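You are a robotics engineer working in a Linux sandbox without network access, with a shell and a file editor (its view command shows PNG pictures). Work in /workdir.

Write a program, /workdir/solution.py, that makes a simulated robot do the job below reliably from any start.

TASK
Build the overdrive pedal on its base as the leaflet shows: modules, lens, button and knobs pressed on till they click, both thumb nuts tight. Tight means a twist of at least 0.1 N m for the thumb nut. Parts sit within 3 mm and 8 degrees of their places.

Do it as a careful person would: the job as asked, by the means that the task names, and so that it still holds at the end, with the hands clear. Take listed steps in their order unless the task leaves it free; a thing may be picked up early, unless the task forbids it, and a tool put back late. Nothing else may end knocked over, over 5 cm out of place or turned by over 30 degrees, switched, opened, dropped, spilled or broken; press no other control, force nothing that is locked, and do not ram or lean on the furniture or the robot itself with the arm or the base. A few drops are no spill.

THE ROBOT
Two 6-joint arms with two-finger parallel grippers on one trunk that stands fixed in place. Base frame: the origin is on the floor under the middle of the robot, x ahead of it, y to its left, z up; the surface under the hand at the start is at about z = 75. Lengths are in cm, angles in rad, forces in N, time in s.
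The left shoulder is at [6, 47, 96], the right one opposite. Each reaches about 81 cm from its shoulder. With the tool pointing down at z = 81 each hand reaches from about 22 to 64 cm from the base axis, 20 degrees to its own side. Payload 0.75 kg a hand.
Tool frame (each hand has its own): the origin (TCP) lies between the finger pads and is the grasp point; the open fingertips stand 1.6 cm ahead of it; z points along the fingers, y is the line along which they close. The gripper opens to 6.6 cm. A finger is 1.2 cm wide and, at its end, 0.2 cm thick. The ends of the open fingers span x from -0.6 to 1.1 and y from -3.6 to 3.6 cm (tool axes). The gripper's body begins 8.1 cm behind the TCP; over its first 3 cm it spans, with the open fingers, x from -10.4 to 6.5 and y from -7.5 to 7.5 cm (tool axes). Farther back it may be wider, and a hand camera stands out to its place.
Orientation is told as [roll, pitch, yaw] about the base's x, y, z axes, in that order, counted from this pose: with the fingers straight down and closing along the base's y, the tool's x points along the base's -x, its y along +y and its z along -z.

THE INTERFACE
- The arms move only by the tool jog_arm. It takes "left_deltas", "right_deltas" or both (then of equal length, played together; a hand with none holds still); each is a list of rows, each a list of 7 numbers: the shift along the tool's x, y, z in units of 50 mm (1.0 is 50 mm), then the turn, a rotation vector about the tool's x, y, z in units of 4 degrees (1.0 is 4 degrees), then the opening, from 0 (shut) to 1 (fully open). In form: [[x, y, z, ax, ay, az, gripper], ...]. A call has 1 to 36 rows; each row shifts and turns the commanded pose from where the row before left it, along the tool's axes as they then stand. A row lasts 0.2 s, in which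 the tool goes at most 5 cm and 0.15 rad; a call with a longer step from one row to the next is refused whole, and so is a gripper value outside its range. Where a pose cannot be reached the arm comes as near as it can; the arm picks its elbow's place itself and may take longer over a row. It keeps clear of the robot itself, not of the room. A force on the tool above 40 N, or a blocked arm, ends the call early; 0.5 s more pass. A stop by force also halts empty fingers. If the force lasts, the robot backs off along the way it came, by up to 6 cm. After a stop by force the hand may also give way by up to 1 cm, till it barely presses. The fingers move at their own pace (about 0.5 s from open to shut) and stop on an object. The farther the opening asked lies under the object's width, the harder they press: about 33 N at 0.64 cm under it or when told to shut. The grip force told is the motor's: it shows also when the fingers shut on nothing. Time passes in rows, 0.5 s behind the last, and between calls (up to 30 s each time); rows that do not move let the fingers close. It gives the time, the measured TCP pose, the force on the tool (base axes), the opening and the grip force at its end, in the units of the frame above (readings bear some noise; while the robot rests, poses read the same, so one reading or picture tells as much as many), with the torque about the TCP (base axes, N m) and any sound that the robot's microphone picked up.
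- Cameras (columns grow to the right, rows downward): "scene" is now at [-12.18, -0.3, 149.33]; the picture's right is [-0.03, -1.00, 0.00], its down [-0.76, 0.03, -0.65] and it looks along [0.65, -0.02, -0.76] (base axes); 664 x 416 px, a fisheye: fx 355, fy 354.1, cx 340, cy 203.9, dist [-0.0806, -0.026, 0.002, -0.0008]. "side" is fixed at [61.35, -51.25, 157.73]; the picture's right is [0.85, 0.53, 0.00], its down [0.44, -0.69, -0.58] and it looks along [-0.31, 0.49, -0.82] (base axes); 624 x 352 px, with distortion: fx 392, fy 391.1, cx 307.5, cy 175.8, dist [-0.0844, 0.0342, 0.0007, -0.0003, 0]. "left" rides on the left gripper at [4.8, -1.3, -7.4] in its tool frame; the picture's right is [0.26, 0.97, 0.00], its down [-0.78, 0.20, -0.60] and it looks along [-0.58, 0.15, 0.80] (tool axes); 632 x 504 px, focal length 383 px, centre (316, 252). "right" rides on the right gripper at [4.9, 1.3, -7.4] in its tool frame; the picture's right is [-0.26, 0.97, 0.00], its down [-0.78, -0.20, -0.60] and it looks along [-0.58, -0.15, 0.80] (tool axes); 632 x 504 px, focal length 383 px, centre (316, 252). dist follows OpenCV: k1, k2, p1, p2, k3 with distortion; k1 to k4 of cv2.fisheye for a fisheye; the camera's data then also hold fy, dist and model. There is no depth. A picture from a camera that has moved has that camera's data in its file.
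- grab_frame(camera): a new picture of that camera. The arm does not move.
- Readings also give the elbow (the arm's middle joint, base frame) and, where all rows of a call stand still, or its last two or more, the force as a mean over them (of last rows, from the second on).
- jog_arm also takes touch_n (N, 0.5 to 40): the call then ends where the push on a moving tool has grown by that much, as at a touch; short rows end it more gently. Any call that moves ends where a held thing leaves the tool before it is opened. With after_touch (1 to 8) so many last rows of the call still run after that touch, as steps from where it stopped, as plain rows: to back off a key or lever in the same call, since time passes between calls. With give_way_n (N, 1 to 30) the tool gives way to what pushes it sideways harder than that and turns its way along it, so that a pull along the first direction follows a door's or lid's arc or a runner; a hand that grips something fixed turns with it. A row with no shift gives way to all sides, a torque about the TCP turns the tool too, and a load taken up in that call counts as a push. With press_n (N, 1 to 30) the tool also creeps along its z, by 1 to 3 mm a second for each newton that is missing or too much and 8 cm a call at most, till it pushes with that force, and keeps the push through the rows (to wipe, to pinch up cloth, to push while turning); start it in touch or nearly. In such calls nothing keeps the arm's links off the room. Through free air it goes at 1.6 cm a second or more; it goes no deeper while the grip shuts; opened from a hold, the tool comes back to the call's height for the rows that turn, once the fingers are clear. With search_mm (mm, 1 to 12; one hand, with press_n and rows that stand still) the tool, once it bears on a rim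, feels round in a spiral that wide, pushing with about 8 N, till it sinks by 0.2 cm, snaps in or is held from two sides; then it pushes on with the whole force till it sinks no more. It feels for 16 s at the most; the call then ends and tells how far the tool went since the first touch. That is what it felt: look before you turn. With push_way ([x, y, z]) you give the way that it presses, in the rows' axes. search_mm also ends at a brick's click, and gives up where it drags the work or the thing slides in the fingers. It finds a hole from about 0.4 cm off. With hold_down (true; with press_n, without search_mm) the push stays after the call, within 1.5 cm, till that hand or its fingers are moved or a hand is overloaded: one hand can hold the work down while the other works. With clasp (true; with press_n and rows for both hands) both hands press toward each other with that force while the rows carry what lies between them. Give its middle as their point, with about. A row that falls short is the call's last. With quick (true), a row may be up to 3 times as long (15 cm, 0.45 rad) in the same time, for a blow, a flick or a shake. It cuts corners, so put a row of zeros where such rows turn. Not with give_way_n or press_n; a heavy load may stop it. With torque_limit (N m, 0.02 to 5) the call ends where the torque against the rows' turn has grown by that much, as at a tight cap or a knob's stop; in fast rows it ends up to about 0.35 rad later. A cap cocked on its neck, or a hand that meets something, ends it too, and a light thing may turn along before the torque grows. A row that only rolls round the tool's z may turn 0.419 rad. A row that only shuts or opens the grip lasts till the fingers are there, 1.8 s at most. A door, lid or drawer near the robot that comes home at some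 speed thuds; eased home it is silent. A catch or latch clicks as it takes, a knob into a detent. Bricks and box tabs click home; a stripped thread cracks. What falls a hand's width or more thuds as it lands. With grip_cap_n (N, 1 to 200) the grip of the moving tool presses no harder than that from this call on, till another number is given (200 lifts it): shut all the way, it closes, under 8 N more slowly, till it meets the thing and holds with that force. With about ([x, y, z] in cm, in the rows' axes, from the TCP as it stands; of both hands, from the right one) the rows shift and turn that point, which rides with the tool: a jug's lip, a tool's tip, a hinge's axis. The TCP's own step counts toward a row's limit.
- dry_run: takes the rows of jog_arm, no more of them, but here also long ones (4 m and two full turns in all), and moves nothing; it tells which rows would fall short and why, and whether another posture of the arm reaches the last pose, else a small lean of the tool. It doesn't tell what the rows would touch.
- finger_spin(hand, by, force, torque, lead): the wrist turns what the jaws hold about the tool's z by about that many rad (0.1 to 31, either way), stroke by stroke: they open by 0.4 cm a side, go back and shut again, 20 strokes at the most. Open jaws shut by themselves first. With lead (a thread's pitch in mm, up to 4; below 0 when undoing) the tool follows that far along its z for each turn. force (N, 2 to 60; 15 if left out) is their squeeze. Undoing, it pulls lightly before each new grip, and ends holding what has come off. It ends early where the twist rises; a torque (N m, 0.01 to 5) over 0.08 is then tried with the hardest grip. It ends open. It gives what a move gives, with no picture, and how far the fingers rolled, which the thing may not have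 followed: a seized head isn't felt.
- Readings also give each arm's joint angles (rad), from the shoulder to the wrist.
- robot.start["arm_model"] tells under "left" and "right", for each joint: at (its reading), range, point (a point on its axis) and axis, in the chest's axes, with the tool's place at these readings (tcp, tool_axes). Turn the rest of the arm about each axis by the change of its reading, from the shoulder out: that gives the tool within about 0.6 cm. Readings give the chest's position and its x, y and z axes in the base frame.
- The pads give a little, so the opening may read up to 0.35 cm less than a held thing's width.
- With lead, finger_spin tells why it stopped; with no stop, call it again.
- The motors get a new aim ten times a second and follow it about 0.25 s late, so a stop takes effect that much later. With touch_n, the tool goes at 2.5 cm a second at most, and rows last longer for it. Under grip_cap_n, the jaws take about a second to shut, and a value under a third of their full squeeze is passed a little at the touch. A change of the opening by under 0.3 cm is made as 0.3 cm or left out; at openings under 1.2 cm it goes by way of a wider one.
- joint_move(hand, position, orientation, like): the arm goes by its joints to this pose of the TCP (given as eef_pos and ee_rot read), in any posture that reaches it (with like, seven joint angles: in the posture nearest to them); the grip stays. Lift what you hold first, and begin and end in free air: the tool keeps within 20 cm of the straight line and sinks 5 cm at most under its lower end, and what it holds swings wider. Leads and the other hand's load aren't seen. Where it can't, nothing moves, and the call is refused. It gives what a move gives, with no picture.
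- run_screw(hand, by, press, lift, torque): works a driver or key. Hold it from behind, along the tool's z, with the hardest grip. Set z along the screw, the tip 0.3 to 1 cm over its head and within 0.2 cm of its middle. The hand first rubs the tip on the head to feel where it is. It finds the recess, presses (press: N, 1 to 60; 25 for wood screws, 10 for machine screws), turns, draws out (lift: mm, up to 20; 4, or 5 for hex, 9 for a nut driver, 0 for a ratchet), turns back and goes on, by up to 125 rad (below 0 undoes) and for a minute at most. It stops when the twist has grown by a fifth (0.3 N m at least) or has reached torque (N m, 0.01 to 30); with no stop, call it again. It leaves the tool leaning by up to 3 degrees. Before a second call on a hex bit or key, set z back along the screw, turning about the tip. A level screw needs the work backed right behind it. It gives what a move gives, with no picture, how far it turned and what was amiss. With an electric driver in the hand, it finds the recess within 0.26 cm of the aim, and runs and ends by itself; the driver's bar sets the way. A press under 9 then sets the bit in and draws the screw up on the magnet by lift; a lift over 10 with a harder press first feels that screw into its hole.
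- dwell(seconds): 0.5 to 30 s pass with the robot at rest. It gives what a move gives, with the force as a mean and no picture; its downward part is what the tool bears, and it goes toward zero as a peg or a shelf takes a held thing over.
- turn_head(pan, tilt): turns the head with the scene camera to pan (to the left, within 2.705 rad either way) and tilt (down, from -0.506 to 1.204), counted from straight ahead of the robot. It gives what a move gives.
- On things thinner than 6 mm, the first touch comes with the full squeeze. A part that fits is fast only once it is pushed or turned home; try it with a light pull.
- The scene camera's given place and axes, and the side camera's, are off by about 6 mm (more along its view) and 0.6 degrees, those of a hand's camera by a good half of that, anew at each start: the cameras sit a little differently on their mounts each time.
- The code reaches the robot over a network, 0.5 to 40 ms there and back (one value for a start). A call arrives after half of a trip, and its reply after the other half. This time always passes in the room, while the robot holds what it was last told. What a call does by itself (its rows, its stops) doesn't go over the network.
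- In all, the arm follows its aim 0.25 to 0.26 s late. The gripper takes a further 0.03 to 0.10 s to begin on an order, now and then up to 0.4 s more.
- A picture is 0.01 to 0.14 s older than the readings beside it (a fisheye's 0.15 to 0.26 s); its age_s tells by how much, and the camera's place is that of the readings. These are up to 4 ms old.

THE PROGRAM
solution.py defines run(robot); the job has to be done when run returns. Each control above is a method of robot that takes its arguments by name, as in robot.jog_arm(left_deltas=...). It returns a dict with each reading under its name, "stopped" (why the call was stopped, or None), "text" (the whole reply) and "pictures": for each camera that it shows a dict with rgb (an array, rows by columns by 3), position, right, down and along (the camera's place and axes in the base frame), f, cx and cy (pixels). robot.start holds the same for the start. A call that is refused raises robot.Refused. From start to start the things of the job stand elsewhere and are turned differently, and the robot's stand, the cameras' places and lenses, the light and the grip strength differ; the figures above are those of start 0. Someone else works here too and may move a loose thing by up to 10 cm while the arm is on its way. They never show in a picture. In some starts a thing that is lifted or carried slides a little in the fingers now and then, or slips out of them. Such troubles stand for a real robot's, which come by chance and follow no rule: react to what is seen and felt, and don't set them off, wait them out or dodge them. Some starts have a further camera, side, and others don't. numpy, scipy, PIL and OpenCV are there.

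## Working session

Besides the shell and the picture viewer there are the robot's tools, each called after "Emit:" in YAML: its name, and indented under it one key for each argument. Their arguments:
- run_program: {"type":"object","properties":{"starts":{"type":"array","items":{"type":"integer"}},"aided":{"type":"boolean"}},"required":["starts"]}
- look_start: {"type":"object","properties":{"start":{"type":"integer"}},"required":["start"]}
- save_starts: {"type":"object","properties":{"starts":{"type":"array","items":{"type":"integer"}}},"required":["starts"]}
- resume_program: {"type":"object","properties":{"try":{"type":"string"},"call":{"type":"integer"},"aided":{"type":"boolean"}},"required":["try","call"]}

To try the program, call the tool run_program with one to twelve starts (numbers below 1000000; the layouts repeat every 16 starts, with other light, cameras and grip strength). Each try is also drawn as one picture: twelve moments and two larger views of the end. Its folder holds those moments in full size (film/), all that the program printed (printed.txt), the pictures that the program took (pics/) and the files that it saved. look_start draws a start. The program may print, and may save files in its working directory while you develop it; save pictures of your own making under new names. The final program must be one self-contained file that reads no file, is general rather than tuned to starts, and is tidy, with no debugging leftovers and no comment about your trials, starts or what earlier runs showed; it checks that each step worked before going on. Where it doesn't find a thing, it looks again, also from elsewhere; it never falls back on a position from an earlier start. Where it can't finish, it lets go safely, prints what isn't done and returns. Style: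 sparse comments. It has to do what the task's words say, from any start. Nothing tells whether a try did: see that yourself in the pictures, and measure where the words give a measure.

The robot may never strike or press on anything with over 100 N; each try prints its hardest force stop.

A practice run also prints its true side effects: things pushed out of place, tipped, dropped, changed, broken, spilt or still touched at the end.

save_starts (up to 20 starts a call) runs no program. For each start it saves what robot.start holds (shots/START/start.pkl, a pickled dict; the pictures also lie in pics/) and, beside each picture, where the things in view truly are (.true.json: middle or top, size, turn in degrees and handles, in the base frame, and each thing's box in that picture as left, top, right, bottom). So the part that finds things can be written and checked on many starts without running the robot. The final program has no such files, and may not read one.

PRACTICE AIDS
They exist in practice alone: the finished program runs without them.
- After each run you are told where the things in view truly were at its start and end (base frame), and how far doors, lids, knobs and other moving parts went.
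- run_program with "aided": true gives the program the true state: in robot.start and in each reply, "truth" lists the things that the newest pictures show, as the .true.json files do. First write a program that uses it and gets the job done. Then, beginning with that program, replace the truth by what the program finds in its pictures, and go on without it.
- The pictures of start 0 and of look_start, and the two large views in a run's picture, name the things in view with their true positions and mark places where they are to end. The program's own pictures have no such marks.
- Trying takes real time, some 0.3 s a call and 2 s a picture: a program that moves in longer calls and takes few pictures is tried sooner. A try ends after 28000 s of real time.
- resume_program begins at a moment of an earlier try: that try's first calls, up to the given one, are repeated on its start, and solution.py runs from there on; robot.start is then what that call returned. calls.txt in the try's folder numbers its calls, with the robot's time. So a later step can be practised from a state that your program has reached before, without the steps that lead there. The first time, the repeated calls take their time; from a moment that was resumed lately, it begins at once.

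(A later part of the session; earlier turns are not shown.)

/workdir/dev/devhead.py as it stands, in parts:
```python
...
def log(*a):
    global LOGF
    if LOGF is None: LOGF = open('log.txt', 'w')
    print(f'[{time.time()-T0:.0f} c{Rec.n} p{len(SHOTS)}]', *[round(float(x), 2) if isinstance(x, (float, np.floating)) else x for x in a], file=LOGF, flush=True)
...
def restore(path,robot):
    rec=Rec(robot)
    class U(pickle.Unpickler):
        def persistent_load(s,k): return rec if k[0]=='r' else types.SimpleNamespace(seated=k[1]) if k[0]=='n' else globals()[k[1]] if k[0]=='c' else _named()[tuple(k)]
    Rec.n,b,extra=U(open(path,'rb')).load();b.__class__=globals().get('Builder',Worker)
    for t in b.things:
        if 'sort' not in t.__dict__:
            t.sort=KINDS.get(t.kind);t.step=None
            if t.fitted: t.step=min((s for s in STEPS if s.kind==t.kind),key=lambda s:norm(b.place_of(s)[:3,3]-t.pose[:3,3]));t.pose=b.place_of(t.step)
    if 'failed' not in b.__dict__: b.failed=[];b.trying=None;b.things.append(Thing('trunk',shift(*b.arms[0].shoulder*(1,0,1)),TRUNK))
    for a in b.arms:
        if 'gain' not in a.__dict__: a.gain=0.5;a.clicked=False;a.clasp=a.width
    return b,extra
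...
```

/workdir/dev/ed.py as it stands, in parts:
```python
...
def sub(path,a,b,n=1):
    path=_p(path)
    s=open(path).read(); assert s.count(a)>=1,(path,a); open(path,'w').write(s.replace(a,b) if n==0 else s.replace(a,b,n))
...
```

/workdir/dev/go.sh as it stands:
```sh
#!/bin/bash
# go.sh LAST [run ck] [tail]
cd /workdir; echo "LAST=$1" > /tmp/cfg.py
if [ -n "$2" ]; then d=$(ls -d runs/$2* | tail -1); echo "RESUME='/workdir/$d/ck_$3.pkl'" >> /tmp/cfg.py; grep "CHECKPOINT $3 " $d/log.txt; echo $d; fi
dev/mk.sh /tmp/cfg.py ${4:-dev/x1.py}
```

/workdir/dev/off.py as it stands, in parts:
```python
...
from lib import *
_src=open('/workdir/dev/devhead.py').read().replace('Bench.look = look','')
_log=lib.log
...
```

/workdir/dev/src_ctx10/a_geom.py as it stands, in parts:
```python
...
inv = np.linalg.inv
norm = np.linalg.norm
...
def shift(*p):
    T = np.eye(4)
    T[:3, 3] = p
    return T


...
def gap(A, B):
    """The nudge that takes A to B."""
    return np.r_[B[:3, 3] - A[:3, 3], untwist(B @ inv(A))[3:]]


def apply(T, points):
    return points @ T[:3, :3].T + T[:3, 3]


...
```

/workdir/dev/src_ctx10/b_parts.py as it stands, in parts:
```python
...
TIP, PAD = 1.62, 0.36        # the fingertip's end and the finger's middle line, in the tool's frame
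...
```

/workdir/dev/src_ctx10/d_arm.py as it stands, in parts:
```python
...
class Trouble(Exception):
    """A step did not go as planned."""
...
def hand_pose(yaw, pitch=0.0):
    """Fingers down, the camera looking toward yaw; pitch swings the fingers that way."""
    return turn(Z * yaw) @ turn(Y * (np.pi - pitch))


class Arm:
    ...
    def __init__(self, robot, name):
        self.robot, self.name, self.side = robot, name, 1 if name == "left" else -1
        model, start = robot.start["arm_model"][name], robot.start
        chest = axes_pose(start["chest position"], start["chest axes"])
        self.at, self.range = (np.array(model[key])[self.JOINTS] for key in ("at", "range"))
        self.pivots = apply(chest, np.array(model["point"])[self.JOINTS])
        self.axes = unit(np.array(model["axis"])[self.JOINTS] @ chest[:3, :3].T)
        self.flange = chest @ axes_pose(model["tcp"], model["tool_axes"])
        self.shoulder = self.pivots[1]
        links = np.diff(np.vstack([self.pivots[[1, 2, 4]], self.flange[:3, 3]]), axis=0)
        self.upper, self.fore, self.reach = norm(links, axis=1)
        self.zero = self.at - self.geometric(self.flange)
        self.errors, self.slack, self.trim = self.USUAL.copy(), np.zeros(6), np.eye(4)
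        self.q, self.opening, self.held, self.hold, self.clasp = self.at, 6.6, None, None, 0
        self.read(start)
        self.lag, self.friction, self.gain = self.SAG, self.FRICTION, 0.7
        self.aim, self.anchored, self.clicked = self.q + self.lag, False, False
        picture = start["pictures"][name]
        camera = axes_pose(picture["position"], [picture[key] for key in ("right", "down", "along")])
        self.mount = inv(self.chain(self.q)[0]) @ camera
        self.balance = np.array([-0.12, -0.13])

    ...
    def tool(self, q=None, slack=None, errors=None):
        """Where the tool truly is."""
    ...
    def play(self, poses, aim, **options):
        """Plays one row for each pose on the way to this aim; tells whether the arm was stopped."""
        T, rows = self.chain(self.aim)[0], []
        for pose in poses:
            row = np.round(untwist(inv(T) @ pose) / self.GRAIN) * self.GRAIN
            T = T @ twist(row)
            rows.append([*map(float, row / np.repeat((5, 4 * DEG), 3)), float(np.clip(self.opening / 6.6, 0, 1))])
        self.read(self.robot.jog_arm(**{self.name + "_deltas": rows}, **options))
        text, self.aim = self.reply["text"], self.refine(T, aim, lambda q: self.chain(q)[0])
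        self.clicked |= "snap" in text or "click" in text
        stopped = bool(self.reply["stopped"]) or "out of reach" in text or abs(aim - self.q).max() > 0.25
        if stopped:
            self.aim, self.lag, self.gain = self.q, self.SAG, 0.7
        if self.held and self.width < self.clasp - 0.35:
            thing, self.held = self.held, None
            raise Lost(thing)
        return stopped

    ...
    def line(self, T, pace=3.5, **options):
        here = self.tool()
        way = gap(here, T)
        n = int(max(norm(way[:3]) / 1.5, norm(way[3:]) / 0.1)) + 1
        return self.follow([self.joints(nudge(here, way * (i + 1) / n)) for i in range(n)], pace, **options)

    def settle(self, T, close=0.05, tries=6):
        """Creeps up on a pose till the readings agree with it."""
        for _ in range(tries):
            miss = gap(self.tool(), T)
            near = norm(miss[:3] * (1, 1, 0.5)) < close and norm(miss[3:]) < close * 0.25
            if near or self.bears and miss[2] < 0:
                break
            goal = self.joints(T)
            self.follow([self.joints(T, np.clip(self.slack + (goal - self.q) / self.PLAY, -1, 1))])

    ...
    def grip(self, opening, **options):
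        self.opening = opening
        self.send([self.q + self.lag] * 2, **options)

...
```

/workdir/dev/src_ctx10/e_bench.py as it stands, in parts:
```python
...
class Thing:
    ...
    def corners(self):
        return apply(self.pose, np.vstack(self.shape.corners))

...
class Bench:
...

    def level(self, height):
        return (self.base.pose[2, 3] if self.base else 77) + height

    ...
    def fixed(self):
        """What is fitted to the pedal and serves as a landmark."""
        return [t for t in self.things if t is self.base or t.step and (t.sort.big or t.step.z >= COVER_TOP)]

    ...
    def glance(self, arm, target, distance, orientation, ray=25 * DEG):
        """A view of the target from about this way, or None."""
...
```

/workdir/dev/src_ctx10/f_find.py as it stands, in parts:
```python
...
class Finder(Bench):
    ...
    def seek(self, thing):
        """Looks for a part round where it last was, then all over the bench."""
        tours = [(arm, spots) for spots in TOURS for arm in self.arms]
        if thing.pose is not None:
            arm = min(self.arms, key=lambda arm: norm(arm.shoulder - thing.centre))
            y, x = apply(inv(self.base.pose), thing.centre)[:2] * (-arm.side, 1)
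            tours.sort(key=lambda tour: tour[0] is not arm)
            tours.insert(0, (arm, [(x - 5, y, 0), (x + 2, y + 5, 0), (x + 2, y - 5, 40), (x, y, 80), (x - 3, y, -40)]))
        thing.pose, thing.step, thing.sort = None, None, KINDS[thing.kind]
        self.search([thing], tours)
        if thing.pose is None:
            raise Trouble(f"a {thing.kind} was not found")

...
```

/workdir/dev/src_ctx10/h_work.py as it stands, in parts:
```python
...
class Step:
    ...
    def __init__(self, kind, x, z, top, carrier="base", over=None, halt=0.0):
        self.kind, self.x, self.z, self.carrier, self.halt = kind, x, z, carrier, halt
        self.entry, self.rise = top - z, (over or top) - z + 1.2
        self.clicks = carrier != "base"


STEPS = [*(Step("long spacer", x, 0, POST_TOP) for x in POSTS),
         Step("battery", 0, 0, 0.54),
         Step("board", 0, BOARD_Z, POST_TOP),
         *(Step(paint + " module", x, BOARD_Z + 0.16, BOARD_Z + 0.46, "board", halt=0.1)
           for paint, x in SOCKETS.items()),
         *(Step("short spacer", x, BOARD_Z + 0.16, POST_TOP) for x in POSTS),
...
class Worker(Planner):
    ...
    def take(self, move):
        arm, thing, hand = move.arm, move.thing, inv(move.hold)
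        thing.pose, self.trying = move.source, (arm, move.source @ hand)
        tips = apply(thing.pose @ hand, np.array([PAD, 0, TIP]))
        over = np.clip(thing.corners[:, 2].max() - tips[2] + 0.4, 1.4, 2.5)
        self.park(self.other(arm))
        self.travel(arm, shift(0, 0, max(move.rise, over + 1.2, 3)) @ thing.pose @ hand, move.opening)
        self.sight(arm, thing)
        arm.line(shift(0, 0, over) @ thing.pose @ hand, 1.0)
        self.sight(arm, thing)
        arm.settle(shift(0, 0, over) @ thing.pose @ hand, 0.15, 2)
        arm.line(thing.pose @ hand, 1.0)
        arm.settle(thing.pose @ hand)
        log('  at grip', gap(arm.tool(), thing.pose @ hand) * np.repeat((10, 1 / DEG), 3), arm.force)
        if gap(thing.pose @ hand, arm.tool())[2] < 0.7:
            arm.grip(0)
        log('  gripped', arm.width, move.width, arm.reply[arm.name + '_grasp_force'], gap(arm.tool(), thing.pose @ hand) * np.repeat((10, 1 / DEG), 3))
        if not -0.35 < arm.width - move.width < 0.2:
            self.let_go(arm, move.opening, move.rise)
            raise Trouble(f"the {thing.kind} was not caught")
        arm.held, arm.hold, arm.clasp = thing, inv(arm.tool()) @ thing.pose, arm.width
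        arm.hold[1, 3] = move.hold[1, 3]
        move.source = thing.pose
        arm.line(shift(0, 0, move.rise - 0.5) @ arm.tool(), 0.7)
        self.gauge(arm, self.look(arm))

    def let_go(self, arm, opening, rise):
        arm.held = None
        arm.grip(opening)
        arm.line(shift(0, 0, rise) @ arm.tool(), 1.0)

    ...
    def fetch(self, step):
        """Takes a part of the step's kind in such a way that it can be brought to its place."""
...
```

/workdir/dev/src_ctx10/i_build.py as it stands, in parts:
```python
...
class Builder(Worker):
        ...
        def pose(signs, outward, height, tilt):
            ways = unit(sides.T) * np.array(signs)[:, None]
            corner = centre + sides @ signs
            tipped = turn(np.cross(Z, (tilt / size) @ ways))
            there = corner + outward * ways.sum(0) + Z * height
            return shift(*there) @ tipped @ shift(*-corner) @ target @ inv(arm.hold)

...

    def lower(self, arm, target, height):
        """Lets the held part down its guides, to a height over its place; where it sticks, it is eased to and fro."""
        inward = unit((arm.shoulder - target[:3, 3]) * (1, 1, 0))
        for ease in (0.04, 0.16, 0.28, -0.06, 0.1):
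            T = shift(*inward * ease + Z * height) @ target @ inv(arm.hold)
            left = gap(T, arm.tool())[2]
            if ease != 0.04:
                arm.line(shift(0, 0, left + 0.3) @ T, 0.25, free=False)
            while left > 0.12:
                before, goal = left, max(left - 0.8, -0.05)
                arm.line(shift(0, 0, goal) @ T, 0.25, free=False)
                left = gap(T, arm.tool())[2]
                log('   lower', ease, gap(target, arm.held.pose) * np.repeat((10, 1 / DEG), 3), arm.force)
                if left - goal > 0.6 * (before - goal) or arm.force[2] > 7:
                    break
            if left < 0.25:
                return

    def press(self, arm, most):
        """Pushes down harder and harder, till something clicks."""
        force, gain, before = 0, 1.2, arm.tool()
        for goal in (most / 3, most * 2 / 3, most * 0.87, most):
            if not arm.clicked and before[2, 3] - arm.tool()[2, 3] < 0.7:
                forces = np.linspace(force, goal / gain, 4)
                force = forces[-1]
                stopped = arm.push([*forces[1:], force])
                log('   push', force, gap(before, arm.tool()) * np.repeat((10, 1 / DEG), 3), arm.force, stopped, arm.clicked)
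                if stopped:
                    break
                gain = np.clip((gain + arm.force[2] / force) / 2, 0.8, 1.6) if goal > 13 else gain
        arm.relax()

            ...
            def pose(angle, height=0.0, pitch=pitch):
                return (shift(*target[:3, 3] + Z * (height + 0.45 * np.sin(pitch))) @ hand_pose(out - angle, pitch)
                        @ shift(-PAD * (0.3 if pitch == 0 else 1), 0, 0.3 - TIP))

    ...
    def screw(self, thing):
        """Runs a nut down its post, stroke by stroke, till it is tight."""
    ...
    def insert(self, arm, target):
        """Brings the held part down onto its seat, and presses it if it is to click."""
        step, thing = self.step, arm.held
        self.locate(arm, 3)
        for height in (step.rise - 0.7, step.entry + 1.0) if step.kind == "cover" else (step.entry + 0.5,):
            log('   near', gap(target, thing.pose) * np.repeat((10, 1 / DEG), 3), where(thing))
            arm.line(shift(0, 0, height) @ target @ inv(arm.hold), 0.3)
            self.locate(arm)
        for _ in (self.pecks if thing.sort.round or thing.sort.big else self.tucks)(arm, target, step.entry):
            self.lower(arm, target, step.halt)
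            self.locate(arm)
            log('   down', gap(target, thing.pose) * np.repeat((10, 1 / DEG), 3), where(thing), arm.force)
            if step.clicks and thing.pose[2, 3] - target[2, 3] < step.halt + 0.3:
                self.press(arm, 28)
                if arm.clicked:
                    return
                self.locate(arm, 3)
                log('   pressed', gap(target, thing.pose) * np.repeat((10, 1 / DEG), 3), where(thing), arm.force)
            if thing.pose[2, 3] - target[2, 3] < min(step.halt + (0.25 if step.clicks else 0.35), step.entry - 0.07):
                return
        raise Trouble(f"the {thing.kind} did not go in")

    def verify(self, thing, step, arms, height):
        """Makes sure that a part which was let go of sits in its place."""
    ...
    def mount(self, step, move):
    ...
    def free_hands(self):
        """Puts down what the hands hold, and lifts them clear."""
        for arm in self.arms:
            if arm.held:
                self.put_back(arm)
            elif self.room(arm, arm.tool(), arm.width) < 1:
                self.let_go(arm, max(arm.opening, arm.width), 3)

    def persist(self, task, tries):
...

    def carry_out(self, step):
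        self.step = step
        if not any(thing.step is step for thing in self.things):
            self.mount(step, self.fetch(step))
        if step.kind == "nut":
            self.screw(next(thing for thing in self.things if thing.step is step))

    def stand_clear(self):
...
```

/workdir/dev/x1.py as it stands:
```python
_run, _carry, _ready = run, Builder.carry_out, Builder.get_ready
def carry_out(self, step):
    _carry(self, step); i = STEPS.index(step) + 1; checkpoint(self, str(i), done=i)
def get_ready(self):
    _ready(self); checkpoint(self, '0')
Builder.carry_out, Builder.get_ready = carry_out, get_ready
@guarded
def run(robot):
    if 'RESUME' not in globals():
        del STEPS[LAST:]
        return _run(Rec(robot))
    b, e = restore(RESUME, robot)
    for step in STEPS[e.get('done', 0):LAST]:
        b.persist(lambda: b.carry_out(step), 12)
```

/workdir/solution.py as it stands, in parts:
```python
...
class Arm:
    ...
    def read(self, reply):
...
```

```bash
cd /workdir/dev; cat ed.py; cat > /tmp/e.py <<'E'
from ed import *
sub('d_arm.py','''        self.aim, self.anchored, self.clicked = self.q + self.lag, False, False
''','''        self.aim, self.anchored, self.clicked, self.popped = self.q + self.lag, False, False, False
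''')
sub('d_arm.py','''        self.clicked |= "snap" in text or "click" in text
''','''        sounds = "".join(line for line in text.splitlines() if "heard" in line)
        self.clicked = (self.clicked or "snap" in sounds or "click" in sounds) and "pop" not in sounds
        self.popped |= "pop" in sounds
''')
sub('d_arm.py','''    def settle(self, T, close=0.05, tries=6):
        """Creeps up on a pose till the readings agree with it."""
        for _ in range(tries):
            miss = gap(self.tool(), T)
            near = norm(miss[:3] * (1, 1, 0.5)) < close and norm(miss[3:]) < close * 0.25
            if near or self.bears and miss[2] < 0:
''','''    def settle(self, T, close=0.05, tries=9):
        """Creeps up on a pose till the readings agree with it, asking less with each try."""
        for close in close + 0.01 * np.arange(tries):
            miss = gap(self.tool(), T)
            near = norm(miss[:3] * (1, 1, 0.5)) < close and norm(miss[3:]) < close * 0.25
            if near or self.bears and miss[2] < 0:
''')
sub('h_work.py','''        self.clicks = carrier != "base"
''','''        self.clicks = carrier != "base"
        self.rest = max(0.25, (self.entry - 0.7) * self.clicks)     # the last of the way, left to weight or pressing
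''')
sub('h_work.py','''        arm.held = None
        arm.grip(opening)
''','''        if arm.held:
            rise = max(rise, arm.held.corners[:, 2].max() - apply(arm.tool(), np.array([PAD, 0, TIP]))[2] + 1)
        arm.held = None
        arm.grip(opening)
''')
sub('i_build.py','''    def lower(self, arm, target, height):
        """Lets the held part down its guides, to a height over its place; where it sticks, it is eased to and fro."""
''','''    def lower(self, arm, target):
        """Lets the held part down its guides; where it sticks, it is eased to and fro."""
''')
sub('i_build.py','''Z * height) @ target @ inv(arm.hold)
            left =''','''Z * self.step.halt) @ target @ inv(arm.hold)
            left =''')
sub('i_build.py','''            if left < 0.25:
                return

    def press(self, arm, most):
        """Pushes down harder and harder, till something clicks."""
''','''            if left < self.step.rest:
                return

    def press(self, arm, most, way):
        """Pushes down harder and harder, till something clicks or the hand has gone this way."""
''')
sub('i_build.py','''arm.tool()[2, 3] < 0.7:''','''arm.tool()[2, 3] < way:''')
sub('i_build.py','''        arm.grip(0)
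        arm.settle(shift(0, 0, 0.4) @ T, 0.1, 3)
        arm.line(shift(0, 0, -0.1) @ T, 0.15, free=False)
        self.press(arm, 35)
        arm.line(shift(0, 0, 2) @ T, 0.7)
''','''        arm.grip(0)
        if arm.width > 0.5:
            self.let_go(arm, arm.width + 0.6, 2)
            raise Trouble(f"the {thing.kind} came between the fingers")
        arm.settle(shift(0, 0, 0.4) @ T, 0.1, 3)
        arm.line(shift(0, 0, -0.1) @ T, 0.15, free=False)
        self.press(arm, 35, 0.7)
        arm.line(arm.tool() @ shift(0, 0, -1.5), 0.7)
        arm.line(shift(0, 0, 2.2) @ T, 0.7)
''')
sub('i_build.py','''            self.lower(arm, target, step.halt)
''','''            self.lower(arm, target)
''')
sub('i_build.py','''            if step.clicks and thing.pose[2, 3] - target[2, 3] < step.halt + 0.3:
                self.press(arm, 28)
''','''            if step.clicks and thing.pose[2, 3] - target[2, 3] < step.halt + step.rest + 0.05:
                self.press(arm, 28, step.rest + 0.45)
''')
sub('i_build.py','''        arm = min(self.arms, key=lambda arm: norm(arm.shoulder - thing.centre))
''','''        arm = self.nearest(thing)
''')
sub('f_find.py','''            arm = min(self.arms, key=lambda arm: norm(arm.shoulder - thing.centre))
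''','''            arm = self.nearest(thing)
''')
sub('e_bench.py','''    def level(self, height):
''','''    def nearest(self, thing):
        return min(self.arms, key=lambda arm: norm(arm.shoulder - thing.centre))

    def level(self, height):
''')
sub('i_build.py','''    def carry_out(self, step):
        self.step = step
        if not any(thing.step is step for thing in self.things):
            self.mount(step, self.fetch(step))
        if step.kind == "nut":
            self.screw(next(thing for thing in self.things if thing.step is step))
''','''    def inspect(self):
        """Looks at each part that has clicked and is not under the cover."""
        covered = any(thing.kind == "cover" for thing in self.fixed())
        for thing in self.things:
            if thing.step and thing.step.clicks and not (covered and "module" in thing.kind):
                arm = self.nearest(thing)
                if self.glance(arm, thing.centre, 18, hand_pose(-arm.side * 0.5, 0.2)):
                    self.verify(thing, thing.step, [arm], 0)
        for arm in self.arms:
            arm.popped = False

    def carry_out(self, last):
        """Does a step, and first any before it whose part has come off again."""
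        for step in STEPS[:STEPS.index(last) + 1]:
            self.step = step
            if not any(thing.step is step for thing in self.things):
                self.mount(step, self.fetch(step))
        if last.kind == "nut":
            self.screw(next(thing for thing in self.things if thing.step is last))
        if any(arm.popped for arm in self.arms):
            self.inspect()
''')
E
PYTHONPATH=. python /tmp/e.py; grep -n "heard" -r /workdir/runs/042_start73/log.txt | head -3; grep -n "let_go" src/*.py
```

```text
def _p(path): return path if '/' in path else '/workdir/dev/src/'+path+('' if path.endswith('.py') else '.py')
def sub(path,a,b,n=1):
    path=_p(path)
    s=open(path).read(); assert s.count(a)>=1,(path,a); open(path,'w').write(s.replace(a,b) if n==0 else s.replace(a,b,n))
def block(path,a,b,new):
    path=_p(path)
    s=open(path).read(); i=s.index(a); j=s.index(b,i) if b else len(s); open(path,'w').write(s[:i]+new+s[j:])
221:[994 c331 p124]   < jog_arm {} None heard: snap
251:[1123 c387 p141]   < jog_arm {} None heard: snap
281:[1258 c450 p158]   < jog_arm {} None heard: snap
src/h_work.py:96:            self.let_go(arm, move.opening, move.rise)
src/h_work.py:104:    def let_go(self, arm, opening, rise):
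src/h_work.py:122:        self.let_go(arm, opening, 3)
src/i_build.py:184:            self.let_go(arm, arm.width + 0.6, 2)
src/i_build.py:305:        self.let_go(arm, move.release, max(step.rise, 2.2))
src/i_build.py:335:        self.let_go(arm, move.opening, 4)
src/i_build.py:344:                self.let_go(arm, max(arm.opening, arm.width), 3)
```

```bash
cd /workdir/dev; cat > /tmp/e.py <<'E'
from ed import *
sub('/workdir/dev/x1.py','''    _carry(self, step); i = STEPS.index(step) + 1; checkpoint''','''    _carry(self, step); i = STEPS.index(step) + 1
    if i in INSPECT and i not in SEEN: SEEN.append(i); log('INSPECT'); self.inspect()
    checkpoint''')
sub('/workdir/dev/x1.py','''_run, _carry''','''INSPECT, SEEN = (7, 17), []
_run, _carry''')
sub('/workdir/dev/devhead.py','''        if 'gain' not in a.__dict__''','''        a.popped = False
        if 'gain' not in a.__dict__''')
E
PYTHONPATH=. python /tmp/e.py; cd ..; dev/go.sh 17; python -c "import ast;ast.parse(open('solution.py').read())"; cp solution.py dev/sol_043.py; (time DX=1.2 python dev/t_lay.py 1 0 9) 2>&1 | tail -8 | cut -c1-250
```

```text
2353 solution.py
9 l l r3l l r3l l r6l l l l l3~0/2.5 r~0/2.5 r3 r3l l l r3l 28s

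real	0m29.268s
user	0m28.978s
sys	0m0.113s
```

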